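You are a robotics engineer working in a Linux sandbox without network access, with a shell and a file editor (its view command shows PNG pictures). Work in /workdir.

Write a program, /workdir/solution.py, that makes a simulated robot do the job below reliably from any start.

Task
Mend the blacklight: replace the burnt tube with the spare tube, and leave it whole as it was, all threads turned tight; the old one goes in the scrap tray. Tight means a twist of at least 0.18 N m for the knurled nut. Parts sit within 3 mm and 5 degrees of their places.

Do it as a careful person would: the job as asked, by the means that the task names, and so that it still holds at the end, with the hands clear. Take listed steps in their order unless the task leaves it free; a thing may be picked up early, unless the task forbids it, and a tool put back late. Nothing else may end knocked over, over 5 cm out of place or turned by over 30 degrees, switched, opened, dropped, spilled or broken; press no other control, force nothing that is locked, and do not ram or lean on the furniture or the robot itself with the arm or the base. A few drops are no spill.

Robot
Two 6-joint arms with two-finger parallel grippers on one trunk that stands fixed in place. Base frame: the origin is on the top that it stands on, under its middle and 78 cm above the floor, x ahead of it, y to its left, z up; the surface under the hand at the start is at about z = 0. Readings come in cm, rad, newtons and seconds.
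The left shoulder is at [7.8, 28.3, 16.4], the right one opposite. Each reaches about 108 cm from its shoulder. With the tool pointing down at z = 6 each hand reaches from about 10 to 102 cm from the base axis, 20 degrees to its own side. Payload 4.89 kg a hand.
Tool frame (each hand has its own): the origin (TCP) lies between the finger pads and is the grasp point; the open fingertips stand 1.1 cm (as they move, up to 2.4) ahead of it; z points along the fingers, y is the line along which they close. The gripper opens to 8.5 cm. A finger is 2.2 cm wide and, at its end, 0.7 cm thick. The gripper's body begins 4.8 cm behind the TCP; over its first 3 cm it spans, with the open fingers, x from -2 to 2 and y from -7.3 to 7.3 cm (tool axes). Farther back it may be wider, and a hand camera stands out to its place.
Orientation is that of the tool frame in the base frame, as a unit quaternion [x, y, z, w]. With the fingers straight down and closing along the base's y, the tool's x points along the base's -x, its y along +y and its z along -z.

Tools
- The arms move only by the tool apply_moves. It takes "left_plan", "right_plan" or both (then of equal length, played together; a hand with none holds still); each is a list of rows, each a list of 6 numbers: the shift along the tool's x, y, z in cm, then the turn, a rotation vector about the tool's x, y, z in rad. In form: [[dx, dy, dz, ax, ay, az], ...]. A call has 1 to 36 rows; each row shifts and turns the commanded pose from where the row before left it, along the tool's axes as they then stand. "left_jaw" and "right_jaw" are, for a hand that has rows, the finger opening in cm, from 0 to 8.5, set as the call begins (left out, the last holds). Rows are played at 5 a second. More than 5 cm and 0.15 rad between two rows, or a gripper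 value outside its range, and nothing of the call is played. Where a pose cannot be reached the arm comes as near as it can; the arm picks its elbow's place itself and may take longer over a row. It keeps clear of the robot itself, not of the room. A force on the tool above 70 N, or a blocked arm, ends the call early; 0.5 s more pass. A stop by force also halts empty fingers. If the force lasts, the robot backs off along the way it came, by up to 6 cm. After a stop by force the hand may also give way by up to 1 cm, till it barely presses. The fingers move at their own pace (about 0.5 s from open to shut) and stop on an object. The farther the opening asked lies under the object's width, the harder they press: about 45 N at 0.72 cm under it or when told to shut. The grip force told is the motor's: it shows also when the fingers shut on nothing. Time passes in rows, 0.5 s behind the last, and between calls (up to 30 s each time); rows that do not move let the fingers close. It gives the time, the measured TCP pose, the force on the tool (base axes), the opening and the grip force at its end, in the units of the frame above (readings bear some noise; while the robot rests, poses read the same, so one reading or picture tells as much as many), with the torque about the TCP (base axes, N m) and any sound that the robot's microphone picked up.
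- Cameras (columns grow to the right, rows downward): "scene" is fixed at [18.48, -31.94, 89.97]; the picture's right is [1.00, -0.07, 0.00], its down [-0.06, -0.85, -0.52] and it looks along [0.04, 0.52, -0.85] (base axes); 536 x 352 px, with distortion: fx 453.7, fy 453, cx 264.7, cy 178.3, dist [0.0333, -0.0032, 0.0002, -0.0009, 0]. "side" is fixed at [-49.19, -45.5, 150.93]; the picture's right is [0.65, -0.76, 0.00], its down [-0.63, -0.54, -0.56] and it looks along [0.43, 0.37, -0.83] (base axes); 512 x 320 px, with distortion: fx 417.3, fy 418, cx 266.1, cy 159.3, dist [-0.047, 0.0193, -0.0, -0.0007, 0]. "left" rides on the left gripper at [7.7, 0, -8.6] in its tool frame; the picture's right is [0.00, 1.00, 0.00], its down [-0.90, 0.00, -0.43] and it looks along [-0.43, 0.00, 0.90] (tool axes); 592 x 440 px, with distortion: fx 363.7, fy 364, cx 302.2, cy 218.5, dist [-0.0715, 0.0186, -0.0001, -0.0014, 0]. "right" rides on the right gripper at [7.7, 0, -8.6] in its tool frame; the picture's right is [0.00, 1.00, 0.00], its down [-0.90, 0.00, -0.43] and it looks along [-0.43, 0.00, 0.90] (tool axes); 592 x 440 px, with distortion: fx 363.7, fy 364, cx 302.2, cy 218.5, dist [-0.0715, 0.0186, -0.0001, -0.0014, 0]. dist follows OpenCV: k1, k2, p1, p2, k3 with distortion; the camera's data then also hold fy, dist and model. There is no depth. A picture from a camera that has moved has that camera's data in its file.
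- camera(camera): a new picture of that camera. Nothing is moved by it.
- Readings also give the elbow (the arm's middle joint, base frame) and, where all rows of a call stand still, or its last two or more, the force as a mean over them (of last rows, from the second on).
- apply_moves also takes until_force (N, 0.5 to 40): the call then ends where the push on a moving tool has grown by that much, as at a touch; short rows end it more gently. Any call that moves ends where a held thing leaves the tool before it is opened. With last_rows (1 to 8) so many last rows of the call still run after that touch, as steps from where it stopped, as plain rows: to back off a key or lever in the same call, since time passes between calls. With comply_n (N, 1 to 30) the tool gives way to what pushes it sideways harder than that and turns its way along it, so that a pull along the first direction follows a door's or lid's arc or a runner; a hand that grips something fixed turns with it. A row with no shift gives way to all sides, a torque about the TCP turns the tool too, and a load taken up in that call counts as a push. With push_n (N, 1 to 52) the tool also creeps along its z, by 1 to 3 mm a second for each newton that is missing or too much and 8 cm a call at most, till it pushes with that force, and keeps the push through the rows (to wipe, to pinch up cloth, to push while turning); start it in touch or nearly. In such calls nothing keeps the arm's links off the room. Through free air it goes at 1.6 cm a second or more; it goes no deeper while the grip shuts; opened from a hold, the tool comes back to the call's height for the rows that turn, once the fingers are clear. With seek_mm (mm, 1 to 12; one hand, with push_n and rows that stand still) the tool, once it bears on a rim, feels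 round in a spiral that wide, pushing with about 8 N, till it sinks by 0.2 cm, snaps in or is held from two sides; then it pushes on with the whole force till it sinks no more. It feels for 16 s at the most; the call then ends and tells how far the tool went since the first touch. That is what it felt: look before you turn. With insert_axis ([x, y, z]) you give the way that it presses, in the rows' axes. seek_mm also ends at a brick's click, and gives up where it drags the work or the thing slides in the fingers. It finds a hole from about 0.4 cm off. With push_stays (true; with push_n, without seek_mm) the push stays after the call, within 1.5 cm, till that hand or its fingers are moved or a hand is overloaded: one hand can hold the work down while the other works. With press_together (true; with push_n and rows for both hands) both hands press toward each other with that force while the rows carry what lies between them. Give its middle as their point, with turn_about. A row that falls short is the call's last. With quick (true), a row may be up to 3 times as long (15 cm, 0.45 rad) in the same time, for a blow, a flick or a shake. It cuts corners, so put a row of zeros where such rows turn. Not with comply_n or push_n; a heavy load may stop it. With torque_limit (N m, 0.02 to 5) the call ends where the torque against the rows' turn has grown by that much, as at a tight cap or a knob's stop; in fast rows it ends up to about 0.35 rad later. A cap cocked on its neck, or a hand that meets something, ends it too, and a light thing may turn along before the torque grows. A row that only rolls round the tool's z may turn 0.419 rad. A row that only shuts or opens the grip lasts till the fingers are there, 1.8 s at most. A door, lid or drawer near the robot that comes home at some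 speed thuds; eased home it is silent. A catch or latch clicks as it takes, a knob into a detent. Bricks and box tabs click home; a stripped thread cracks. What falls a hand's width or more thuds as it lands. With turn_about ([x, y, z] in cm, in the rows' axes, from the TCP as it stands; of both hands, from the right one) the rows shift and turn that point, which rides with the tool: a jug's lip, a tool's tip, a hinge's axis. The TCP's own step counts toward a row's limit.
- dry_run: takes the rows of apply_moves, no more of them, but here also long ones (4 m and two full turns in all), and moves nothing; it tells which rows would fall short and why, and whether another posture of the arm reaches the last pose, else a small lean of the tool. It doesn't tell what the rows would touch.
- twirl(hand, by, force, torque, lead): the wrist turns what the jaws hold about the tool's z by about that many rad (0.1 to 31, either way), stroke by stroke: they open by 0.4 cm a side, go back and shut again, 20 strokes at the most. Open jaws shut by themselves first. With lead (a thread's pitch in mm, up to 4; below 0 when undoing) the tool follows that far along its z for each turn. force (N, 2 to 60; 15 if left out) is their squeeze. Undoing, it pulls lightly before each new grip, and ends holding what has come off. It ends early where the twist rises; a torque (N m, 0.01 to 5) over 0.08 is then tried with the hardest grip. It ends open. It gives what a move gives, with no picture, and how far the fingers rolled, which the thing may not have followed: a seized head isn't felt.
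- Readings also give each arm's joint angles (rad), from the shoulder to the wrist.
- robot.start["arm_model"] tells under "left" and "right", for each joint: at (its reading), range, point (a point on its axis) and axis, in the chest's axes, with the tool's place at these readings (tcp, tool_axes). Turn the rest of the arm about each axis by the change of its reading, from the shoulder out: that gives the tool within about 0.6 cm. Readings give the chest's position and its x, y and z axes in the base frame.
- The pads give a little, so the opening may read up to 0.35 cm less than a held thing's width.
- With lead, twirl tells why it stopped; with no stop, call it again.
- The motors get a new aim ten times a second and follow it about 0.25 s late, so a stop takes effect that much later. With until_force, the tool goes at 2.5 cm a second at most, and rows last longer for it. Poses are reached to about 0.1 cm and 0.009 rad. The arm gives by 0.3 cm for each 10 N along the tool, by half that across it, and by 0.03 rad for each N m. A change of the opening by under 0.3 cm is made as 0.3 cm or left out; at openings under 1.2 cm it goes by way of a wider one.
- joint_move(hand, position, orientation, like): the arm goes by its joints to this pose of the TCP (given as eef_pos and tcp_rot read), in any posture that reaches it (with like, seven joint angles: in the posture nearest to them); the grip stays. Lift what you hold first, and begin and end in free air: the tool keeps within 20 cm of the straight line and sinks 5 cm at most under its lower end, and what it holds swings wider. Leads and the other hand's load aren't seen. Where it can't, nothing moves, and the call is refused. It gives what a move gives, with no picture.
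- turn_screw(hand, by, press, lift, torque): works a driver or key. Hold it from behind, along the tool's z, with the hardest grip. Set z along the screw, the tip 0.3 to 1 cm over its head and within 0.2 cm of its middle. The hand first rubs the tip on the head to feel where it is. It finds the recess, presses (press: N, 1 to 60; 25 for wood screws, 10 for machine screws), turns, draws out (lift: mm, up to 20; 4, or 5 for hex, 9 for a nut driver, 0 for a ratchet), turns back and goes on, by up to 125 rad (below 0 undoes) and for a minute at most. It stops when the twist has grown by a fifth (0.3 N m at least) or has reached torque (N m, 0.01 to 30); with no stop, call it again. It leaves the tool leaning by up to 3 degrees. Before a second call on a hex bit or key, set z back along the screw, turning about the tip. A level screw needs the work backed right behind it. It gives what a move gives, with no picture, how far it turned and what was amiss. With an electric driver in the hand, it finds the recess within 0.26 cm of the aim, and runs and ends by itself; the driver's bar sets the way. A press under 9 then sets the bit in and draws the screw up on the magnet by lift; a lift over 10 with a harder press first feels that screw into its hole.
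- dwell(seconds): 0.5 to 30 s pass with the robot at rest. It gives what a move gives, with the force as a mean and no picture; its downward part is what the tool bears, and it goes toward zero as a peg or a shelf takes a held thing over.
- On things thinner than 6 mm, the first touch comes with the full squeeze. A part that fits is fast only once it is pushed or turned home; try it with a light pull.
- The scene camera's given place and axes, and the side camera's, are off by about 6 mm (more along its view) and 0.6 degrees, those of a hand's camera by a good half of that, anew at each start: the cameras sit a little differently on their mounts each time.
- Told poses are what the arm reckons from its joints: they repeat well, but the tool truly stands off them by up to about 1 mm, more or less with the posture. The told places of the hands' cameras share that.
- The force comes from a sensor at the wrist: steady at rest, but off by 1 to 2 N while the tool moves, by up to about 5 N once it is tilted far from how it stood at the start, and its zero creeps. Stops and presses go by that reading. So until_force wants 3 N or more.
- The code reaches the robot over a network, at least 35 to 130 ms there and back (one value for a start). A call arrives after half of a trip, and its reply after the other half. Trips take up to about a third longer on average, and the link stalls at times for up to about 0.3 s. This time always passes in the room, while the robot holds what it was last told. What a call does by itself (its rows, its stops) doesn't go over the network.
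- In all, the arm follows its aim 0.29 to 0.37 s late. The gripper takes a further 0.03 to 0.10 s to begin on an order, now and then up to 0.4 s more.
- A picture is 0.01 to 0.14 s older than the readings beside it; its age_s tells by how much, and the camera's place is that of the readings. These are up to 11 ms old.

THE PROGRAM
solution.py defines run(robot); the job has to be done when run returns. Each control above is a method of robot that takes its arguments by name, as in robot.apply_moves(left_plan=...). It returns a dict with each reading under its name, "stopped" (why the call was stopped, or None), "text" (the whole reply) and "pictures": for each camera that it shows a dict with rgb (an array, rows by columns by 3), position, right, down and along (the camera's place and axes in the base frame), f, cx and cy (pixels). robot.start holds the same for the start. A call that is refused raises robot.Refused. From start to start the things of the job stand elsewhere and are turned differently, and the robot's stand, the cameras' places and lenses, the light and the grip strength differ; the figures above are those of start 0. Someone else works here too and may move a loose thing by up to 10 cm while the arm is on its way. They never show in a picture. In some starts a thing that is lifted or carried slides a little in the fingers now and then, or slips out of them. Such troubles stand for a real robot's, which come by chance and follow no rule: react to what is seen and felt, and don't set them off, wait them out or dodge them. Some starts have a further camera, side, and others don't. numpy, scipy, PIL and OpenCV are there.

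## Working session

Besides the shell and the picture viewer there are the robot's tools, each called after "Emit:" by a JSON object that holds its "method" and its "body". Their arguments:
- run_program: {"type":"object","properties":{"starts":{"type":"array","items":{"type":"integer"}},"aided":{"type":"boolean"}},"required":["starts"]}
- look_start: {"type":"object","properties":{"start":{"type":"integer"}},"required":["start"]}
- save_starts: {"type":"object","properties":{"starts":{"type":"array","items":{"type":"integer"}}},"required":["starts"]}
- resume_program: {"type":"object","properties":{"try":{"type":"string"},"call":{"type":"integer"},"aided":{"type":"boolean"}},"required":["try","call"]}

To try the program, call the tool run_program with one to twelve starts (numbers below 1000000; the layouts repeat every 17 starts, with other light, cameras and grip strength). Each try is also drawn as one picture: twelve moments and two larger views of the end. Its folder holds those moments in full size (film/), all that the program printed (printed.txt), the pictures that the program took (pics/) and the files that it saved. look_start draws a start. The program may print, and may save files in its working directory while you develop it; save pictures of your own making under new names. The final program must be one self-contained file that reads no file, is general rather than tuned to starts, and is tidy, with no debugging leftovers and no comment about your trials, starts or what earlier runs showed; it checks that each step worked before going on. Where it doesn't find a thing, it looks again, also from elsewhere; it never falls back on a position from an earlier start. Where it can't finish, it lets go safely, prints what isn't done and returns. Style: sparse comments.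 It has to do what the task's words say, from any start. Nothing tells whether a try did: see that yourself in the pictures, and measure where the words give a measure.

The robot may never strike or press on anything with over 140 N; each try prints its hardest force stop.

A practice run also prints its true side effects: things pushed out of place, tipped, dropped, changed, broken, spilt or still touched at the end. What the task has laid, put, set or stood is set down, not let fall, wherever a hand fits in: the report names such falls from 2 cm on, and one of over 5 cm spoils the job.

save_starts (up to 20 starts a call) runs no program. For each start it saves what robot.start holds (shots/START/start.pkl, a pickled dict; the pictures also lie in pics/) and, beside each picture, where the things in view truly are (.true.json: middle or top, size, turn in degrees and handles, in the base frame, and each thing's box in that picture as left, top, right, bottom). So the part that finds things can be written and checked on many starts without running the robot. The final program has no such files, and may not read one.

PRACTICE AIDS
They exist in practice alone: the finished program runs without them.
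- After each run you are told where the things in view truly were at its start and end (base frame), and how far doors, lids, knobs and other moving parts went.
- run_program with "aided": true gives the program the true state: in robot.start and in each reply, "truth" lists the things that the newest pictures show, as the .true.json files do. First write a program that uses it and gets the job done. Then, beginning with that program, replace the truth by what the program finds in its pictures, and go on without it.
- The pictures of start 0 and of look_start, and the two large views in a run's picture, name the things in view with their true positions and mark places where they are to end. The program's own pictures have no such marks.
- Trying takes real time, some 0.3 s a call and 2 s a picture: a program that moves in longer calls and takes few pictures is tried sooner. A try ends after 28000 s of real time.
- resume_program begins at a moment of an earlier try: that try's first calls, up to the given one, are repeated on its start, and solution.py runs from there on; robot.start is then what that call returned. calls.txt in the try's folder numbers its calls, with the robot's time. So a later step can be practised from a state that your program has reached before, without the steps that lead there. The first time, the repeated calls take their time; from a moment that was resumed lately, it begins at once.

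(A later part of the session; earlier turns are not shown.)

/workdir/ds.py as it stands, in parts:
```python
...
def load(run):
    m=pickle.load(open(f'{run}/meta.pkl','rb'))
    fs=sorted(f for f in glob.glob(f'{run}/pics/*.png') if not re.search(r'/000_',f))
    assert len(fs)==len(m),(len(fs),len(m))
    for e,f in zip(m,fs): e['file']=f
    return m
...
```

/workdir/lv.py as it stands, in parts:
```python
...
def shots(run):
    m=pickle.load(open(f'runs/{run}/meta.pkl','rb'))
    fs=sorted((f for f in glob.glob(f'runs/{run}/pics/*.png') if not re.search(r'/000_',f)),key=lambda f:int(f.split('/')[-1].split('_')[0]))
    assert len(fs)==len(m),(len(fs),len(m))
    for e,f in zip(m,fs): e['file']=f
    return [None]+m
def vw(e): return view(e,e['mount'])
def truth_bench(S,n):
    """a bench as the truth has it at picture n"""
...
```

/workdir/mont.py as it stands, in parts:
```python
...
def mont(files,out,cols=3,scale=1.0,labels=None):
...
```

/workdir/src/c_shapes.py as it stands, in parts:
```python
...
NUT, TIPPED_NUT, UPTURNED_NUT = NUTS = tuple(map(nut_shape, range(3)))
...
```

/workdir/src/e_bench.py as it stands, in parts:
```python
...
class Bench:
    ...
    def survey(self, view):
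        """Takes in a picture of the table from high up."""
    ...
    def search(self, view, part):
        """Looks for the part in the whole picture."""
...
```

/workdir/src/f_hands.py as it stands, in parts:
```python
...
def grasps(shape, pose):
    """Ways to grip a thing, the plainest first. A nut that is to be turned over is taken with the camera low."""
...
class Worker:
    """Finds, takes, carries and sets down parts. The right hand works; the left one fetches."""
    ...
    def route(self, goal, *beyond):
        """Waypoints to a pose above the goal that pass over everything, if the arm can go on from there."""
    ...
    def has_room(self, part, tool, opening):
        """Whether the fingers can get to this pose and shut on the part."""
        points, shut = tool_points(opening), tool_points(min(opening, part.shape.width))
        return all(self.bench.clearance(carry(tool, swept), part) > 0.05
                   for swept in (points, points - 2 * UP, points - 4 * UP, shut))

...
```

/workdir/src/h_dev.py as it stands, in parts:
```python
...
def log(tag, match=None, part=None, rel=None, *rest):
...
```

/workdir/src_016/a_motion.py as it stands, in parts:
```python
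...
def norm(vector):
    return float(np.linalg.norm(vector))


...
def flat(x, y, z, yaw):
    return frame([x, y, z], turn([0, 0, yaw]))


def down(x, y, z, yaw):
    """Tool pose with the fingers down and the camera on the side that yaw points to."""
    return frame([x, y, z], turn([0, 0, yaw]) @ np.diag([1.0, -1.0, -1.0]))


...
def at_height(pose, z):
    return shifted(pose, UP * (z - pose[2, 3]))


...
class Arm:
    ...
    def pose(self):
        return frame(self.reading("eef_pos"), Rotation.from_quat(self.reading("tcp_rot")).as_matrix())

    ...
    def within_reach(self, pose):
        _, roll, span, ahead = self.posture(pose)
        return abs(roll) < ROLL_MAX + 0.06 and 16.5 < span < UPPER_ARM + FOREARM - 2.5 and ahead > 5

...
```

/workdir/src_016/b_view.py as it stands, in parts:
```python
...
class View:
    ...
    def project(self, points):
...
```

Emit:
{"method": "run_program", "body": {"starts": [0,1,2,3,4,5,6,7,8,9,10,13], "aided": true}}

```text
start 0: the program ran to its end; ended at 406 s after 273 calls; force stops 0; side effects: none; picture: runs/017_start0/film.png
truly, at the start (base frame, cm): tube guard middle [18.0, 20.0, 5.0], turned -90.0 degrees; filter pane middle [18.0, 20.0, 5.8], turned -90.0 degrees; lamp bezel middle [18.0, 20.0, 6.7], turned -90.0 degrees; spare tube middle [23.5, 55.5, 1.2], turned -169.0 degrees; knurled nut middle [18.0, 29.0, 7.9], turned -90.0 degrees; knurled nut middle [18.0, 11.0, 7.9], turned -90.0 degrees; scrap top [25.0, -9.0, 0.4], turned -90.0 degrees; leaflet middle [43.5, 17.7, 13.3], turned -95.0 degrees; blacklight housing middle [18.0, 20.0, 3.9], turned -90.0 degrees; tube cradle middle [17.1, 56.2, 1.1], turned -128.0 degrees; scrap tray middle [25.0, -9.0, 1.3], turned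 -90.0 degrees
truly, at the end (base frame, cm): tube guard middle [18.0, 20.0, 5.0], turned -90.0 degrees; filter pane middle [18.0, 20.0, 5.9], turned -90.0 degrees; lamp bezel middle [18.0, 20.0, 6.7], turned -90.0 degrees; spare tube middle [23.5, 55.5, 1.2], turned -169.0 degrees; knurled nut middle [19.6, 33.2, 0.8], turned -46.0 degrees; knurled nut middle [16.6, 4.4, 0.8], turned 179.0 degrees; scrap top [25.0, -9.0, 0.4], turned -90.0 degrees; leaflet middle [43.5, 17.7, 13.3], turned -95.0 degrees; tube cradle middle [17.1, 56.2, 1.1], turned -128.0 degrees; blacklight housing middle [18.0, 20.0, 3.9], turned -90.0 degrees
Stopped, because the knurled nut was not found. Not done: take a nut off.

start 1: the program ran to its end; ended at 508 s after 257 calls; force stops 0; side effects: none; picture: runs/017_start1/film.png
truly, at the start (base frame, cm): tube guard middle [13.0, 5.0, 5.0], turned -90.0 degrees; filter pane middle [13.0, 5.0, 5.8], turned -90.0 degrees; lamp bezel middle [13.0, 5.0, 6.7], turned -90.0 degrees; spare tube middle [24.8, 26.2, 1.2], turned -41.0 degrees; knurled nut middle [13.0, 14.0, 7.9], turned -90.0 degrees; knurled nut middle [13.0, -4.0, 7.9], turned -90.0 degrees; scrap top [20.0, -24.0, 0.4], turned -90.0 degrees; leaflet middle [39.1, -4.9, 13.3], turned -96.0 degrees
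truly, at the end (base frame, cm): tube guard middle [13.1, 4.8, 5.0], turned -90.0 degrees; filter pane middle [13.1, 4.8, 5.9], turned -90.0 degrees; lamp bezel middle [13.1, 4.8, 6.7], turned -90.0 degrees; spare tube middle [27.1, 29.8, 1.2], turned -27.0 degrees; knurled nut middle [27.0, 21.7, 0.8], turned -119.0 degrees; knurled nut middle [11.3, -10.7, 0.8], turned -47.0 degrees; scrap top [20.0, -24.0, 0.4], turned -90.0 degrees; tube cradle middle [19.3, 29.9, 1.1], turned -122.0 degrees
Stopped, because the knurled nut was not found. Not done: take a nut off.

start 2: the program ran to its end; ended at 393 s after 200 calls; force stops 0; side effects: none; picture: runs/017_start2/film.png
truly, at the start (base frame, cm): tube guard middle [18.0, 5.0, 5.0], turned -90.0 degrees; filter pane middle [18.0, 5.0, 5.8], turned -90.0 degrees; lamp bezel middle [18.0, 5.0, 6.7], turned -90.0 degrees; spare tube middle [16.4, 29.8, 0.8], turned 141.0 degrees; knurled nut middle [18.0, 14.0, 7.9], turned -90.0 degrees; knurled nut middle [18.0, -4.0, 7.9], turned -90.0 degrees; scrap top [25.0, -24.0, 0.4], turned -90.0 degrees; leaflet middle [44.1, 11.7, 13.3], turned -90.0 degrees
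truly, at the end (base frame, cm): 
Stopped, because the knurled nut was not found. Not done: take a nut off.

start 3: the program ran to its end; ended at 231 s after 126 calls; force stops 0; side effects: none; picture: runs/017_start3/film.png
truly, at the start (base frame, cm): tube guard middle [18.0, 0.0, 5.0], turned -90.0 degrees; filter pane middle [18.0, 0.0, 5.8], turned -90.0 degrees; lamp bezel middle [18.0, 0.0, 6.7], turned -90.0 degrees; spare tube middle [23.6, 30.1, 1.1], turned -176.0 degrees; knurled nut middle [18.0, 9.0, 7.9], turned -90.0 degrees; knurled nut middle [18.0, -9.0, 7.9], turned -90.0 degrees; scrap top [25.0, -29.0, 0.4], turned -90.0 degrees; leaflet middle [44.3, 1.6, 13.3], turned -82.0 degrees; blacklight housing middle [18.0, 0.0, 3.9], turned -90.0 degrees; tube cradle middle [16.3, 30.0, 1.1], turned -115.0 degrees
truly, at the end (base frame, cm): tube guard middle [18.0, 0.0, 5.0], turned -90.0 degrees; filter pane middle [18.0, 0.0, 5.9], turned -90.0 degrees; lamp bezel middle [18.0, 0.0, 6.7], turned -90.0 degrees; spare tube middle [23.6, 30.1, 1.1], turned -176.0 degrees; knurled nut middle [17.0, 15.6, 0.8], turned 45.0 degrees; knurled nut middle [16.6, -16.0, 0.8], turned -1.0 degrees; scrap top [25.0, -29.0, 0.4], turned -90.0 degrees; blacklight housing middle [18.0, 0.0, 3.9], turned -90.0 degrees; tube cradle middle [16.3, 30.0, 1.1], turned -115.0 degrees; leaflet middle [44.3, 1.6, 13.3], turned -82.0 degrees
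The blacklight is mended and the burnt tube lies in the scrap tray.

start 4: the program ran to its end; ended at 259 s after 144 calls; force stops 0; side effects: none; picture: runs/017_start4/film.png
truly, at the start (base frame, cm): tube guard middle [18.0, 0.0, 5.0], turned -90.0 degrees; filter pane middle [18.0, 0.0, 5.8], turned -90.0 degrees; lamp bezel middle [18.0, 0.0, 6.7], turned -90.0 degrees; spare tube middle [13.2, 21.4, 0.8], turned -125.0 degrees; knurled nut middle [18.0, 9.0, 7.9], turned -90.0 degrees; knurled nut middle [18.0, -9.0, 7.9], turned -90.0 degrees; scrap top [25.0, -29.0, 0.4], turned -90.0 degrees; leaflet middle [42.1, 9.7, 13.3], turned -94.0 degrees; tube cradle middle [26.0, 28.0, 1.1], turned -90.0 degrees; blacklight housing middle [18.0, 0.0, 3.9], turned -90.0 degrees
truly, at the end (base frame, cm): tube guard middle [17.9, -0.1, 5.0], turned -90.0 degrees; filter pane middle [17.9, -0.1, 5.9], turned -90.0 degrees; lamp bezel middle [17.9, -0.1, 6.7], turned -90.0 degrees; spare tube middle [13.2, 21.4, 0.8], turned -125.0 degrees; knurled nut middle [17.0, 15.7, 0.8], turned 161.0 degrees; knurled nut middle [16.6, -15.8, 0.8], turned -15.0 degrees; scrap top [25.0, -29.0, 0.4], turned -90.0 degrees; blacklight housing middle [17.9, -0.1, 3.9], turned -90.0 degrees; tube cradle middle [26.0, 28.0, 1.1], turned -90.0 degrees; leaflet middle [42.1, 9.7, 13.3], turned -94.0 degrees
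The blacklight is mended and the burnt tube lies in the scrap tray.

start 5: the program ran to its end; ended at 371 s after 195 calls; force stops 0; side effects: none; picture: runs/017_start5/film.png
truly, at the start (base frame, cm): tube guard middle [13.0, 5.0, 5.0], turned -90.0 degrees; filter pane middle [13.0, 5.0, 5.8], turned -90.0 degrees; lamp bezel middle [13.0, 5.0, 6.7], turned -90.0 degrees; spare tube middle [8.1, 26.4, 0.8], turned 12.0 degrees; knurled nut middle [13.0, 14.0, 7.9], turned -90.0 degrees; knurled nut middle [13.0, -4.0, 7.9], turned -90.0 degrees; scrap top [20.0, -24.0, 0.4], turned -90.0 degrees; leaflet middle [36.8, 10.3, 13.3], turned -93.0 degrees
truly, at the end (base frame, cm): 
Stopped, because the knurled nut was not found. Not done: take a nut off; take a nut off.

start 6: the program ran to its end; ended at 461 s after 605 calls; force stops 0; side effects: none; picture: runs/017_start6/film.png
truly, at the start (base frame, cm): tube guard middle [13.0, 15.0, 5.0], turned -90.0 degrees; filter pane middle [13.0, 15.0, 5.8], turned -90.0 degrees; lamp bezel middle [13.0, 15.0, 6.7], turned -90.0 degrees; spare tube middle [25.7, 51.0, 0.8], turned -88.0 degrees; knurled nut middle [13.0, 24.0, 7.9], turned -90.0 degrees; knurled nut middle [13.0, 6.0, 7.9], turned -90.0 degrees; scrap top [20.0, -14.0, 0.4], turned -90.0 degrees
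truly, at the end (base frame, cm): tube guard middle [13.0, 14.9, 5.0], turned -90.0 degrees; filter pane middle [13.0, 14.9, 5.9], turned -90.0 degrees; lamp bezel middle [13.0, 14.9, 6.7], turned -90.0 degrees; spare tube middle [25.7, 51.0, 0.8], turned -88.0 degrees; knurled nut middle [12.7, 35.6, 0.8], turned 134.0 degrees; knurled nut middle [10.6, -0.7, 0.8], turned 16.0 degrees; scrap top [20.0, -14.0, 0.4], turned -90.0 degrees; tube cradle middle [21.0, 43.0, 1.1], turned -90.0 degrees; leaflet middle [38.9, 10.2, 13.3], turned -84.0 degrees
Stopped, because the knurled nut was not found. Not done: take a nut off.

start 7: the program ran to its end; ended at 258 s after 138 calls; force stops 0; side effects: none; picture: runs/017_start7/film.png
truly, at the start (base frame, cm): tube guard middle [13.0, 0.0, 5.0], turned -90.0 degrees; filter pane middle [13.0, 0.0, 5.8], turned -90.0 degrees; lamp bezel middle [13.0, 0.0, 6.7], turned -90.0 degrees; spare tube middle [17.6, 16.7, 0.8], turned -170.0 degrees; knurled nut middle [13.0, 9.0, 7.9], turned -90.0 degrees; knurled nut middle [13.0, -9.0, 7.9], turned -90.0 degrees; leaflet middle [38.6, -1.2, 13.3], turned -84.0 degrees
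truly, at the end (base frame, cm): tube guard middle [13.0, 0.0, 5.0], turned -90.0 degrees; filter pane middle [13.0, 0.0, 5.9], turned -90.0 degrees; lamp bezel middle [13.0, 0.0, 6.7], turned -90.0 degrees; spare tube middle [17.6, 16.7, 0.8], turned -170.0 degrees; knurled nut middle [13.0, 9.0, 7.9], turned -90.0 degrees; knurled nut middle [12.2, -19.3, 1.3], turned 0.0 degrees; scrap top [20.0, -29.0, 0.4], turned -90.0 degrees; tube cradle middle [21.0, 28.0, 1.1], turned -90.0 degrees
Stopped, because the knurled nut was not found. Not done: take a nut off; take a nut off.

start 8: the program ran to its end; ended at 552 s after 680 calls; force stops 0; side effects: none; picture: runs/017_start8/film.png
truly, at the start (base frame, cm): tube guard middle [18.0, 15.0, 5.0], turned -90.0 degrees; filter pane middle [18.0, 15.0, 5.8], turned -90.0 degrees; lamp bezel middle [18.0, 15.0, 6.7], turned -90.0 degrees; spare tube middle [18.5, 43.0, 0.8], turned 81.0 degrees; knurled nut middle [18.0, 24.0, 7.9], turned -90.0 degrees; knurled nut middle [18.0, 6.0, 7.9], turned -90.0 degrees; scrap top [25.0, -14.0, 0.4], turned -90.0 degrees; leaflet middle [43.6, 15.2, 13.3], turned -93.0 degrees; scrap tray middle [25.0, -14.0, 1.3], turned -90.0 degrees; tube cradle middle [26.0, 43.0, 1.1], turned -90.0 degrees; blacklight housing middle [18.0, 15.0, 3.9], turned -90.0 degrees
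truly, at the end (base frame, cm): tube guard middle [18.0, 14.9, 5.0], turned -90.0 degrees; filter pane middle [18.0, 14.9, 5.9], turned -90.0 degrees; lamp bezel middle [18.0, 14.9, 6.7], turned -90.0 degrees; spare tube middle [18.5, 43.0, 0.8], turned 81.0 degrees; knurled nut middle [13.7, 34.2, 0.8], turned -44.0 degrees; knurled nut middle [16.7, -0.3, 0.8], turned -51.0 degrees; scrap top [25.0, -14.0, 0.4], turned -90.0 degrees; tube cradle middle [26.0, 43.0, 1.1], turned -90.0 degrees; leaflet middle [43.6, 15.2, 13.3], turned -93.0 degrees; blacklight housing middle [18.0, 14.9, 3.9], turned -90.0 degrees
Stopped, because the knurled nut was not found. Not done: take a nut off.

start 9: the program ran to its end; ended at 230 s after 126 calls; force stops 0; side effects: none; picture: runs/017_start9/film.png
truly, at the start (base frame, cm): tube guard middle [13.0, 5.0, 5.0], turned -90.0 degrees; filter pane middle [13.0, 5.0, 5.8], turned -90.0 degrees; lamp bezel middle [13.0, 5.0, 6.7], turned -90.0 degrees; spare tube middle [9.3, 29.6, 0.8], turned -13.0 degrees; knurled nut middle [13.0, 14.0, 7.9], turned -90.0 degrees; knurled nut middle [13.0, -4.0, 7.9], turned -90.0 degrees; scrap top [20.0, -24.0, 0.4], turned -90.0 degrees; leaflet middle [37.4, 7.4, 13.3], turned -93.0 degrees; tube cradle middle [21.0, 33.0, 1.1], turned -90.0 degrees
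truly, at the end (base frame, cm): tube guard middle [13.0, 5.0, 5.0], turned -90.0 degrees; filter pane middle [13.0, 5.0, 5.9], turned -90.0 degrees; lamp bezel middle [13.0, 5.0, 6.7], turned -90.0 degrees; spare tube middle [9.3, 29.6, 0.8], turned -13.0 degrees; knurled nut middle [12.1, 20.7, 0.8], turned -45.0 degrees; knurled nut middle [11.8, -10.7, 0.8], turned 86.0 degrees; scrap top [20.0, -24.0, 0.4], turned -90.0 degrees; blacklight housing middle [13.0, 5.0, 3.9], turned -90.0 degrees; tube cradle middle [21.0, 33.0, 1.1], turned -90.0 degrees; leaflet middle [37.4, 7.4, 13.3], turned -93.0 degrees
The blacklight is mended and the burnt tube lies in the scrap tray.

start 10: the program ran to its end; ended at 264 s after 137 calls; force stops 0; side effects: none; picture: runs/017_start10/film.png
truly, at the start (base frame, cm): tube guard middle [13.0, 15.0, 5.0], turned -90.0 degrees; filter pane middle [13.0, 15.0, 5.8], turned -90.0 degrees; lamp bezel middle [13.0, 15.0, 6.7], turned -90.0 degrees; spare tube middle [3.2, 21.4, 0.8], turned 90.0 degrees; knurled nut middle [13.0, 24.0, 7.9], turned -90.0 degrees; knurled nut middle [13.0, 6.0, 7.9], turned -90.0 degrees; scrap top [20.0, -14.0, 0.4], turned -90.0 degrees; tube cradle middle [21.0, 43.0, 1.1], turned -90.0 degrees; leaflet middle [36.6, 21.8, 13.3], turned -91.0 degrees
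truly, at the end (base frame, cm): tube guard middle [13.0, 14.9, 5.0], turned -90.0 degrees; filter pane middle [13.0, 14.9, 5.9], turned -90.0 degrees; lamp bezel middle [13.0, 14.9, 6.7], turned -90.0 degrees; spare tube middle [3.2, 21.4, 0.8], turned 90.0 degrees; knurled nut middle [16.9, 30.5, 0.8], turned -19.0 degrees; knurled nut middle [11.4, -0.8, 0.8], turned -51.0 degrees; scrap top [20.0, -14.0, 0.4], turned -90.0 degrees; tube cradle middle [21.0, 43.0, 1.1], turned -90.0 degrees; blacklight housing middle [13.0, 14.9, 3.9], turned -90.0 degrees; leaflet middle [36.6, 21.8, 13.3], turned -91.0 degrees
The blacklight is mended and the burnt tube lies in the scrap tray.

start 13: the program ran to its end; ended at 233 s after 138 calls; force stops 0; side effects: none; picture: runs/017_start13/film.png
truly, at the start (base frame, cm): tube guard middle [18.0, -10.0, 5.0], turned -90.0 degrees; filter pane middle [18.0, -10.0, 5.8], turned -90.0 degrees; lamp bezel middle [18.0, -10.0, 6.7], turned -90.0 degrees; spare tube middle [22.5, 19.1, 1.1], turned 7.0 degrees; knurled nut middle [18.0, -1.0, 7.9], turned -90.0 degrees; knurled nut middle [18.0, -19.0, 7.9], turned -90.0 degrees; leaflet middle [42.6, -13.2, 13.3], turned -87.0 degrees; scrap tray middle [25.0, -39.0, 1.3], turned -90.0 degrees; blacklight housing middle [18.0, -10.0, 3.9], turned -90.0 degrees
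truly, at the end (base frame, cm): tube guard middle [18.0, -10.0, 5.0], turned -90.0 degrees; filter pane middle [18.0, -10.0, 5.9], turned -90.0 degrees; lamp bezel middle [18.0, -10.0, 6.7], turned -90.0 degrees; spare tube middle [22.5, 19.1, 1.1], turned 7.0 degrees; knurled nut middle [18.0, -1.0, 7.9], turned -90.0 degrees; knurled nut middle [10.2, -28.1, 0.8], turned -157.0 degrees; scrap top [25.0, -39.0, 0.4], turned -90.0 degrees; tube cradle middle [14.4, 20.5, 1.1], turned -84.0 degrees
Stopped, because the knurled nut was not found. Not done: take a nut off; take a nut off.
```

```bash
cd /workdir && cat > nl.sh <<'E'
#!/bin/bash
# nl.sh RUN START [pattern]: compact non-move log
grep -v " mv \| twist" runs/$1_start$2/log.txt | grep -E "${3:-.}" | sed 's/knurled //; s/  */ /g' | awk '/search failed/{n++; next} {if(n) print "   (search failed x" n ")"; n=0; print substr($0,1,135)}'
E
chmod +x nl.sh; for s in 0 1 2 5; do echo == $s; ./nl.sh 017 $s | sed -n '/FUZZ/,$p' | grep -v "leaflet\|SLIP\|lamp black\|grasp" | head -24; done
```

```text
== 0
 101.7 FUZZ DROP nut [17.38 7.99 9.5 ] 3.147 6.822
 108.9 search nut/T #12 ok e0.57 c0.97 s1.00 at [17.46 6.63 1.3 ] y-90.3 t0.0 ERR [0.06 0.13 0. ] 0.0 tt90
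 116.2 track nut/T #13 ok e0.76 c0.97 s1.00 at [17.4 6.64 1.3 ] y-89.7 t0.0 ERR [-0. 0.14 0. ] -0.0 tt90
 123.4 hold nut/T #14 ok e0.81 c0.97 s0.61 at [17.4 6.6 5.31] y-89.7 t0.0 ERR [-0. 0.1 0.01] -0.0 tt90 rel [0.03 0.01 1.62]
 123.4 TURN UP nut 0 [-0. 0.27 0. ]
 130.4 hold nut/U #15 ok e0.74 c0.97 s0.59 at [16.61 4.45 10.13] y135.0 t15.5 ERR [0.01 0.05 0.03] -0.0 tt15 rel [0.08 0.06 1.62]
 137.6 track nut/U #16 ok e0.79 c0.97 s1.00 at [17.09 3.67 0.8 ] y0.0 t0.0 ERR [-0.01 0.07 0. ] 0.0 tt0
 144.7 track nut/U #17 ok e0.85 c0.97 s1.00 at [17.14 3.66 0.8 ] y0.0 t0.0 ERR [0.04 0.06 0. ] 0.0 tt0
 151.9 hold nut/U #18 ok e0.74 c0.97 s0.68 at [17.15 3.64 4.88] y-90.0 t0.1 ERR [0.05 0.04 0.08] -0.0 tt0 rel [0.04 0. 1.8 ]
 153.5 hold nut/U #19 ok e0.74 c0.97 s0.65 at [16.59 4.4 4.75] y-90.0 t0.1 ERR [ 0.09 -0. 0.05] -0.0 tt0 rel [ 0.05 -0. 1.85]
 160.0 track nut/U #20 ok e0.85 c0.97 s1.00 at [16.65 4.44 0.8 ] y0.0 t0.0 ERR [0.05 0.04 0. ] 0.0 tt0
 160.0 STEP take a nut off
 224.0 hold nut/U #23 ok e0.60 c0.97 s0.66 at [18.06 28.95 9.4 ] y55.8 t0.1 ERR [-0.04 -0.05 -0.1 ] -0.0 tt0 rel [-0.01 0. 2. ]
 224.0 FUZZ DROP nut [19.55 33.31 9.5 ] 4.583 6.580
 232.9 search nut/U #24 ok e0.88 c0.97 s1.00 at [19.62 33.19 0.8 ] y0.0 t0.0 ERR [ 0.02 -0.01 0. ] 0.0 tt0
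 232.9 NO GRASP nut
 242.5 search nut/U #26 ok e0.87 c0.97 s1.00 at [19.61 33.2 0.8 ] y0.0 t0.0 ERR [ 0.01 -0. 0. ] 0.0 tt0
 242.5 NO GRASP nut
 251.7 search nut/U #28 ok e0.89 c0.97 s1.00 at [19.61 33.2 0.8 ] y0.0 t0.0 ERR [ 0.01 -0. 0. ] 0.0 tt0
 251.7 NO GRASP nut
 261.6 search nut/U #30 ok e0.83 c0.97 s1.00 at [19.62 33.2 0.8 ] y0.0 t0.0 ERR [0.02 0. 0. ] 0.0 tt0
 261.6 NO GRASP nut
 271.2 search nut/U #32 ok e0.87 c0.97 s1.00 at [19.6 33.19 0.8 ] y0.0 t0.0 ERR [ 0. -0.01 0. ] 0.0 tt0
 271.2 NO GRASP nut
== 1
 101.7 FUZZ DROP nut [11.98 -8.48 9.5 ] 4.545 6.940
 109.0 search nut/U #12 ok e0.86 c0.97 s1.00 at [12.05 -8.71 0.8 ] y0.0 t0.0 ERR [ 0.15 -0.11 0. ] 0.0 tt0
 114.6 track nut/U #13 ok e0.85 c0.97 s1.00 at [12.01 -8.67 0.8 ] y0.0 t0.0 ERR [ 0.11 -0.07 0. ] 0.0 tt0
 121.7 hold nut/U #14 ok e0.75 c0.97 s0.61 at [11.99 -8.69 4.8 ] y-90.0 t0.1 ERR [ 0.09 0.01 -0. ] -0.0 tt0 rel [0.02 0.01 1.9 ]
 123.2 hold nut/U #15 ok e0.75 c0.97 s0.61 at [ 11.41 -10.81 4.83] y-90.0 t0.1 ERR [ 0.01 -0.01 0.03] -0.0 tt0 rel [0.02 0.01 1.87]
 129.6 track nut/U #16 ok e0.88 c0.97 s1.00 at [ 11.39 -10.77 0.8 ] y0.0 t0.0 ERR [ 0.09 -0.07 0. ] 0.0 tt0
 129.6 STEP take a nut off
 195.8 hold nut/U #19 ok e0.60 c0.97 s0.64 at [13.12 13.74 9.63] y55.2 t0.2 ERR [ 0.02 -0.06 0.03] -0.0 tt0 rel [-0.05 0.05 1.74]
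 195.8 FUZZ DROP nut [12.42 18.99 9.53] 5.182 6.997
   (search failed x1)
 211.4 search nut/U #21 ok e0.81 c0.97 s1.00 at [27.03 21.55 0.8 ] y0.0 t0.0 ERR [ 0.03 -0.15 0. ] -0.0 tt180
 211.4 NO GRASP nut
 221.8 search nut/U #23 ok e0.85 c0.97 s1.00 at [27.2 21.58 0.8 ] y0.0 t0.0 ERR [ 0.2 -0.12 0. ] -0.0 tt180
 221.8 NO GRASP nut
 230.0 search nut/U #25 ok e0.88 c0.97 s1.00 at [27.2 21.58 0.8 ] y0.0 t0.0 ERR [ 0.2 -0.12 0. ] -0.0 tt180
 230.0 NO GRASP nut
 238.2 search nut/U #27 ok e0.88 c0.97 s1.00 at [27.21 21.59 0.8 ] y0.0 t0.0 ERR [ 0.21 -0.11 0. ] -0.0 tt180
 238.2 NO GRASP nut
 247.2 search nut/U #29 ok e0.88 c0.97 s1.00 at [27.2 21.59 0.8 ] y0.0 t0.0 ERR [ 0.2 -0.11 0. ] -0.0 tt180
 247.2 NO GRASP nut
 255.5 search nut/U #31 ok e0.89 c0.97 s1.00 at [27.21 21.6 0.8 ] y0.0 t0.0 ERR [ 0.21 -0.1 0. ] -0.0 tt180
 255.5 NO GRASP nut
 263.9 search nut/U #33 ok e0.88 c0.97 s1.00 at [27.2 21.6 0.8] y0.0 t0.0 ERR [ 0.2 -0.1 0. ] -0.0 tt180
 263.9 NO GRASP nut
== 2
 105.6 FUZZ DROP nut [16.83 -8.41 9.5 ] 4.586 7.053
 113.8 search nut/U #12 ok e0.84 c0.97 s1.00 at [16.77 -8.42 0.8 ] y0.0 t0.0 ERR [-0.03 -0.02 0. ] 0.0 tt0
 119.7 track nut/U #13 ok e0.85 c0.97 s1.00 at [16.76 -8.39 0.8 ] y0.0 t0.0 ERR [-0.04 0.01 0. ] 0.0 tt0
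 127.0 hold nut/U #14 ok e0.64 c0.97 s0.63 at [16.72 -8.39 4.79] y-90.0 t0.1 ERR [ 0.02 0.01 -0.01] -0.0 tt0 rel [-0.01 0.04 1.85]
 128.6 hold nut/U #15 ok e0.74 c0.97 s0.65 at [ 16.19 -10.81 4.9 ] y-90.0 t0.1 ERR [-0.11 -0.01 -0. ] -0.0 tt0 rel [0.01 0.06 1.76]
 135.2 track nut/U #16 ok e0.81 c0.97 s1.00 at [ 16.22 -10.76 0.8 ] y0.0 t0.0 ERR [-0.08 0.04 0. ] 0.0 tt0
 135.2 STEP take a nut off
 201.1 hold nut/U #19 ok e0.55 c0.97 s0.66 at [17.87 13.93 9.47] y50.6 t0.1 ERR [-0.03 -0.07 -0.03] -0.0 tt0 rel [-0.01 -0.02 1.91]
 201.1 FUZZ DROP nut [17.43 17.61 9.5 ] 3.699 6.921
 209.7 search nut/U #20 ok e0.81 c0.97 s1.00 at [17.17 26.78 0.8 ] y0.0 t0.0
 209.7 NO GRASP nut
 218.8 search nut/U #22 ok e0.85 c0.97 s1.00 at [17.18 26.85 0.8 ] y0.0 t0.0
 218.8 NO GRASP nut
 228.1 search nut/U #24 ok e0.85 c0.97 s1.00 at [17.16 26.84 0.8 ] y0.0 t0.0
 228.1 NO GRASP nut
 238.1 search nut/U #26 ok e0.84 c0.97 s1.00 at [17.18 26.84 0.8 ] y0.0 t0.0
 238.1 NO GRASP nut
 247.8 search nut/U #28 ok e0.86 c0.97 s1.00 at [17.19 26.81 0.8 ] y0.0 t0.0
 247.8 NO GRASP nut
 257.4 search nut/U #30 ok e0.84 c0.97 s1.00 at [17.19 26.82 0.8 ] y0.0 t0.0
 257.4 NO GRASP nut
 266.9 search nut/U #32 ok e0.86 c0.97 s1.00 at [17.16 26.84 0.8 ] y0.0 t0.0
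 266.9 NO GRASP nut
   (search failed x15)
== 5
 101.6 FUZZ DROP nut [12.19 -7.3 9.5 ] 3.417 6.999
 109.1 search nut/U #12 ok e0.68 c0.97 s1.00 at [ 13.7 -18.03 0.8 ] y0.0 t0.0
 109.1 NO GRASP nut
 116.9 search nut/U #14 ok e0.79 c0.97 s1.00 at [ 13.7 -18. 0.8] y0.0 t0.0
 116.9 NO GRASP nut
 125.4 search nut/U #16 ok e0.77 c0.97 s1.00 at [ 13.71 -18.02 0.8 ] y0.0 t0.0
 125.4 NO GRASP nut
 133.8 search nut/U #18 ok e0.74 c0.97 s1.00 at [ 13.71 -18.03 0.8 ] y0.0 t0.0
 133.8 NO GRASP nut
 142.3 search nut/U #20 ok e0.77 c0.97 s1.00 at [ 13.72 -18.03 0.8 ] y0.0 t0.0
 142.3 NO GRASP nut
   (search failed x1)
 157.7 search nut/U #23 ok e0.77 c0.97 s1.00 at [ 13.73 -18.02 0.8 ] y0.0 t0.0
 157.7 NO GRASP nut
   (search failed x2)
 181.0 search nut/U #27 ok e0.86 c0.97 s1.00 at [ 13.7 -18. 0.8] y0.0 t0.0
 181.0 NO GRASP nut
   (search failed x10)
 250.2 search nut/T #39 ok e0.62 c0.95 s0.79 at [ 14.6 -16.15 1.3 ] y-177.4 t0.0
 250.2 NO GRASP nut
   (search failed x15)
 365.6 TROUBLE the nut was not found
```

```bash
cd /workdir && cat >> lv.py <<'E'
class FakeRobot:
    def __init__(s): s.start=pickle.load(open('shots/0/start.pkl','rb'))
    def dry_run(s,**k): return {'text':''}
def fake_worker(S,n):
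    w=Worker(FakeRobot()); b=truth_bench(S,n); b.pillars=w.bench.pillars; w.bench=b
    w.right.aim=S[n]['tool'] if S[n]['hand']=='right' else down(25,0,42,0); w.left.aim=down(28,22,40,0)
    def use(h): w.hand=h
    w.use=use
    return w
E
cat > t33.py <<'E'
from t30 import *
for run,n,p in (('017_start0',24,(19.6,33.2)),('017_start1',21,(27,21.6)),('017_start2',20,(17.2,26.8)),('017_start5',12,(13.7,-18))):
    S=shots(run); w=fake_worker(S,n); b=w.bench; nut=b.nuts[1 if run[-1]!='5' else 0]; b.mounted.discard(nut); nut.pose=flat(*p,.8,0); nut.lost=False
    b.leaflet.lost=True; b.survey(vw(S[8])) ; print(run,b.leaflet.pose[:3,3],[(q.name,q.pose[:3,3].round(1)) for q in (b.spare,b.tray,*b.nuts) if not q.lost])
    G=grasps(NUT,nut.pose)
    for h in (w.right,w.left):
        w.hand=h
        r=[h.within_reach(g.tool) for g in G]; m=[w.has_room(nut,g.tool,g.opening) for g in G]
        print(h.name,len(G),sum(r),sum(m),sum(a and c for a,c in zip(r,m)), sum(bool(w.route(at_height(g.tool,14),g.tool)) for g,a,c in zip(G,r,m) if a and c))
E
python3 t33.py; grep -n "leaflet" runs/017_start5/log.txt | head -3; sed -n '/109.1 NO GRASP/,+4p' runs/017_start5/log.txt
```

```text
017_start0 [43.551 17.902  0.   ] [('spare tube', array([23.5, 55.5,  1.2])), ('scrap tray', array([25. , -9. ,  1.3])), ('knurled nut', array([16.6,  4.4,  0.8])), ('knurled nut', array([19.6, 33.2,  0.8]))]
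right 64 64 12 12 12
left 64 0 12 0 0
017_start1 [39.249 -4.915  0.   ] [('spare tube', array([27.1, 29.8,  1.2])), ('scrap tray', array([ 20. , -24. ,   1.3])), ('knurled nut', array([ 11.3, -10.7,   0.8])), ('knurled nut', array([27. , 21.6,  0.8]))]
right 64 64 62 62 62
left 64 52 62 50 50
017_start2 [44.025 11.617  0.   ] [('spare tube', array([16.4, 29.8,  0.8])), ('scrap tray', array([ 25. , -24. ,   1.3])), ('knurled nut', array([ 16.3, -10.8,   0.8])), ('knurled nut', array([17.2, 26.8,  0.8]))]
right 64 64 0 0 0
left 64 6 0 0 0
017_start5 [36.659 10.279  0.   ] [('spare tube', array([ 8.1, 26.4,  0.8])), ('scrap tray', array([ 20. , -24. ,   1.3])), ('knurled nut', array([ 13.7, -18. ,   0.8])), ('knurled nut', array([13. , 14. ,  7.9]))]
right 64 14 12 0 0
left 64 64 12 12 12
16:  37.7 leaflet leaflet #8 ok e0.73 c0.79 s1.00 at [36.65 10.29  0.  ] y-92.5 t0.0 ERR [ -0.15  -0.01 -13.3 ] 0.5 tt0
21:  42.1 leaflet leaflet #9 ok e0.73 c0.77 s1.00 at [36.65 10.28  0.  ] y-92.6 t0.0 ERR [ -0.15  -0.02 -13.3 ] 0.4 tt0
51: 114.2 leaflet leaflet #13 ok e0.72 c0.74 s1.00 at [36.65 10.27  0.  ] y-92.6 t0.0
 109.1 NO GRASP knurled nut
 114.2    mv r [21.97  4.98 40.07] y0 e[ 0.04 -0.05  0.06] F[-0.01 -0.16 -0.18] T[ 0.11 -0.03  0.  ] o8.51 g0.0  
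 114.2 leaflet leaflet #13 ok e0.72 c0.74 s1.00 at [36.65 10.27  0.  ] y-92.6 t0.0
 116.9    mv r [ 14.65 -17.98  25.97] y0 e[-0.04  0.04 -0.02] F[ 0.36 -0.65 -0.58] T[-0.03  0.04 -0.02] o8.51 g0.1  
 116.9 search knurled nut/U #14 ok e0.79 c0.97 s1.00 at [ 13.7 -18.    0.8] y0.0 t0.0
```

```bash
cd /workdir && for s in 6 7 8 13; do echo == $s; ./nl.sh 017 $s | sed -n '/FUZZ/,$p' | grep -E "FUZZ|search|NO GR|TURN|MISSED|BAD" | head -7; done; for s in 3 4 9 10; do echo == $s;  ./nl.sh 017 $s | grep -E "FUZZ|search nut|NO GR|TURN|MISSED|BAD|tt180|tt90"; done
```

```text
== 6
 137.6 FUZZ DROP nut [11. 0.44 9.51] 5.901 7.249
 148.0 search nut/U #19 ok e0.88 c0.97 s1.00 at [10.87 0.51 0.8 ] y0.0 t0.0 ERR [-0.03 -0.09 0. ] 0.0 tt0
 236.6 FUZZ DROP nut [13.82 25.21 9.51] 1.579 7.665
 245.1 search nut/U #27 ok e0.81 c0.97 s1.00 at [12.68 35.47 0.8 ] y0.0 t0.0 ERR [-0.02 -0.13 0. ] 0.0 tt180
 255.5 NO GRASP nut
 269.0 search nut/U #30 ok e0.79 c0.97 s1.00 at [12.69 35.53 0.8 ] y0.0 t0.0 ERR [-0.01 -0.07 0. ] 0.0 tt180
 269.0 NO GRASP nut
== 7
 104.3 FUZZ DROP nut [ 12.15 -12.69 9.53] 3.896 6.907
 113.1 search nut/T #12 ok e0.57 c0.97 s1.00 at [ 12.26 -19.36 1.3 ] y88.3 t0.0 ERR [ 0.06 -0.06 0. ] 0.0 tt90
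 113.1 NO GRASP nut
 120.9 search nut/T #14 ok e0.65 c0.97 s1.00 at [ 12.27 -19.32 1.3 ] y87.3 t0.0 ERR [ 0.07 -0.02 0. ] 0.0 tt90
 120.9 NO GRASP nut
 129.3 search nut/T #16 ok e0.66 c0.97 s1.00 at [ 12.26 -19.3 1.3 ] y88.0 t0.0 ERR [0.06 0. 0. ] 0.0 tt90
 129.3 NO GRASP nut
== 8
 103.1 FUZZ DROP nut [16.74 0.28 9.51] 5.847 6.539
 112.1 search nut/U #12 ok e0.86 c0.97 s1.00 at [16.71 0.18 0.8 ] y0.0 t0.0 ERR [-0.09 -0.12 0. ] 0.0 tt0
 198.1 FUZZ DROP nut [17.74 26.52 9.5 ] 2.666 6.956
 205.8 search nut/U #20 ok e0.86 c0.97 s1.00 at [17.62 30.45 0.8 ] y0.0 t0.0 ERR [-0.08 -0.05 0. ] 0.0 tt0
 220.2 MISSED nut
 221.8 track nut/T #22 BAD e0.23 c0.03 s1.00 at [17.82 27.08 1.3 ] y-94.7 t0.0 ERR [ 4.12 -7.12 0.5 ] -0.0 tt0
 225.8 search nut/U #23 ok e0.90 c0.97 s1.00 at [13.6 34.18 0.8 ] y0.0 t0.0 ERR [-0.1 -0.02 0. ] 0.0 tt0
== 13
 99.7 FUZZ DROP nut [ 22.09 -24.05 8.27] 6.652 24.904
   (search failed x2)
 118.9 search nut/U #14 ok e0.84 c0.85 s1.00 at [ 10.17 -27.81 0.8 ] y0.0 t0.0 ERR [-0.03 0.29 0. ] -0.0 tt180
 118.9 NO GRASP nut
 125.4 search nut/U #16 ok e0.80 c0.86 s1.00 at [ 10.2 -27.79 0.8 ] y0.0 t0.0 ERR [0. 0.31 0. ] -0.0 tt180
 125.4 NO GRASP nut
 131.8 search nut/U #18 ok e0.82 c0.92 s1.00 at [ 10.18 -27.8 0.8 ] y0.0 t0.0 ERR [-0.02 0.3 0. ] -0.0 tt180
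== 3
 101.9 FUZZ DROP nut [ 16.78 -15.13 9.5 ] 6.340 7.224
 110.2 search nut/U #12 ok e0.84 c0.97 s1.00 at [ 16.64 -14.56 0.8 ] y0.0 t0.0 ERR [-0.06 -0.06 0. ] 0.0 tt0
 199.1 FUZZ DROP nut [17.52 12.14 9.5 ] 3.221 6.714
 206.8 search nut/U #20 ok e0.82 c0.97 s1.00 at [17.56 15.02 0.8 ] y0.0 t0.0 ERR [-0.04 0.02 0. ] -0.0 tt180
 213.8 track nut/U #21 ok e0.80 c0.97 s1.00 at [17.56 14.95 0.8 ] y0.0 t0.0 ERR [-0.04 -0.05 0. ] -0.0 tt180
 221.4 hold nut/U #22 ok e0.47 c0.97 s0.65 at [17.56 14.98 4.62] y-90.0 t0.0 ERR [-0.04 -0.02 -0.18] 0.0 tt180 rel [-0.04 -0. 2.08]
 223.4 hold nut/U #23 ok e0.59 c0.97 s0.68 at [17.01 15.7 4.7 ] y-90.0 t1.8 ERR [ 0.01 -0. -0.3 ] 0.0 tt180 rel [-0.14 -0.01 2.19]
 230.8 track nut/U #24 ok e0.80 c0.97 s1.00 at [17. 15.52 0.8 ] y0.0 t0.0 ERR [-0. -0.08 0. ] -0.0 tt180
== 4
 102.3 FUZZ DROP nut [ 16.77 -14.79 9.51] 6.006 7.278
 112.3 search nut/U #12 ok e0.90 c0.97 s1.00 at [ 16.74 -18.26 0.8 ] y0.0 t0.0 ERR [ 0.04 -0.06 0. ] 0.0 tt180
 119.6 track nut/U #13 ok e0.68 c0.97 s1.00 at [ 16.64 -18.39 1.18] y0.0 t0.0 ERR [-0.06 -0.19 0.38] 0.0 tt180
 126.9 hold nut/U #14 ok e0.68 c0.97 s0.66 at [ 16.62 -18.44 4.54] y-90.0 t0.1 ERR [ 0.02 -0.24 0.04] -0.0 tt180 rel [-0.02 0.02 2.46]
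 128.5 hold nut/U #15 ok e0.72 c0.97 s0.67 at [ 16.6 -16. 4.77] y-90.0 t0.1 ERR [-0. -0.2 0.07] -0.0 tt180 rel [-0.02 0.02 2.49]
 135.2 track nut/U #16 ok e0.72 c0.97 s1.00 at [ 16.62 -15.92 0.8 ] y0.0 t0.0 ERR [ 0.02 -0.12 0. ] 0.0 tt180
 200.9 FUZZ DROP nut [17.49 11.85 9.52] 3.033 6.809
 208.5 search nut/T #20 ok e0.50 c0.97 s1.00 at [17.74 13.34 1.3 ] y76.0 t0.0 ERR [-0.56 -0.06 0. ] 0.0 tt90
 216.7 track nut/T #21 ok e0.63 c0.97 s1.00 at [18.26 13.27 1.3 ] y78.3 t0.0 ERR [-0.04 -0.13 0. ] 0.0 tt90
 224.3 hold nut/T #22 ok e0.78 c0.97 s0.63 at [18.24 13.23 5.27] y78.3 t0.2 ERR [ 0.04 -0.07 -0.03] 0.0 tt90 rel [-0.03 -0. 1.39]
 224.3 TURN UP nut 0 [-0. 0.57 -0. ]
== 9
 104.8 FUZZ DROP nut [12.77 -5.49 9.51] 1.515 6.922
 112.6 search nut/U #12 ok e0.82 c0.97 s1.00 at [14.56 -9.82 0.8 ] y0.0 t0.0 ERR [ 0.16 -0.02 0. ] -0.0 tt180
 118.4 track nut/U #13 ok e0.81 c0.97 s1.00 at [14.45 -9.96 0.8 ] y0.0 t0.0 ERR [ 0.05 -0.16 0. ] -0.0 tt180
 125.7 hold nut/U #14 ok e0.49 c0.97 s0.64 at [14.45 -9.96 4.65] y-90.0 t0.0 ERR [ 0.05 -0.06 -0.15] 0.0 tt180 rel [-0.01 0. 2.02]
 127.9 hold nut/U #15 ok e0.52 c0.97 s0.67 at [ 11.82 -10.78 4.82] y-90.0 t0.0 ERR [ 0.02 -0.08 -0.18] 0.0 tt180 rel [-0.03 -0.02 2. ]
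 134.9 track nut/U #16 ok e0.80 c0.97 s1.00 at [ 11.86 -10.83 0.8 ] y0.0 t0.0 ERR [ 0.06 -0.13 0. ] -0.0 tt180
 198.7 FUZZ DROP nut [12.37 19.46 9.5 ] 5.654 7.002
 207.6 search nut/U #20 ok e0.77 c0.97 s1.00 at [11.91 19.94 0.8 ] y0.0 t0.0 ERR [0.21 0.04 0. ] 0.0 tt0
== 10
 109.4 FUZZ DROP nut [11.57 -0.08 9.5 ] 6.287 7.027
 118.2 search nut/U #12 ok e0.83 c0.97 s1.00 at [11.58 -0.11 0.8 ] y0.0 t0.0 ERR [-0.02 -0.01 0. ] 0.0 tt0
 208.3 FUZZ DROP nut [14.55 26.37 9.5 ] 2.963 7.670
 224.9 search nut/U #21 ok e0.52 c0.97 s1.00 at [14.81 27.27 0.8 ] y0.0 t0.0 ERR [ 0.11 -0.13 -0.6 ] -0.0 tt143
 233.2 track nut/T #22 BAD e0.70 c0.03 s1.00 at [14.37 25.8 0.93] y90.4 t0.0 ERR [-4.33 -6.5 0.13] 0.0 tt180
 238.6 search nut/U #23 ok e0.85 c0.97 s1.00 at [18.81 32.27 0.8 ] y0.0 t0.0
 253.3 hold nut/U #25 ok e0.45 c0.97 s0.67 at [18.81 32.25 4.63] y-45.0 t0.0 ERR [ 0.11 -0.05 -0.27] -0.0 tt180 rel [-0.01 -0.01 2.04]
 256.0 hold nut/U #26 ok e0.46 c0.97 s0.68 at [17.04 30.41 4.7 ] y-89.9 t0.0 ERR [ 0.04 -0.09 -0.3 ] -0.0 tt180 rel [-0.03 -0.04 2.15]
 263.4 track nut/U #27 ok e0.84 c0.97 s1.00 at [16.99 30.39 0.8 ] y0.0 t0.0 ERR [ 0.09 -0.11 0. ] 0.0 tt180
```

```bash
cd /workdir && cat > t34.py <<'E'
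from t30 import *
R=[];ims=[];lab=[]
for d in sorted(glob.glob('runs/017_start*')):
    S=shots(d[5:])
    for l in open(d+'/log.txt'):
        m=re.search(r'(track|hold) knurled nut/U #(\d+) ok.* at \[(.*?)\].*tt(\d+)',l)
        if m and int(m[4]) in (0,180):
            e=S[int(m[2])]; near=np.array(m[3].split(),float); p=tr(e,'knurled nut',near); v=vw(e)
            R.append((d[5:],int(m[2]),m[1],int(m[4]),p[:3,3]))
            if m[4]=='180' and len(ims)<12 or m[4]=='0' and len(R)%14==0 and len(ims)<18:
                c=v.project(p[:3,3]); r=int(2*364/norm(p[:3,3]-v.camera[:3,3])); im=(255*(v.raw/255.)**0.7).astype(np.uint8)
                ims.append(cv2.resize(cv2.getRectSubPix(im,(2*r,2*r),tuple(map(float,c))),(220,220),interpolation=cv2.INTER_CUBIC)); lab.append(f'{d[14:]} {m[2]} {m[4]}')
pickle.dump(R,open('nuts17.pkl','wb')); mont(ims,'v/d.png',6,1,lab); print(len(R))
E
python3 t34.py
```

```text
75
```

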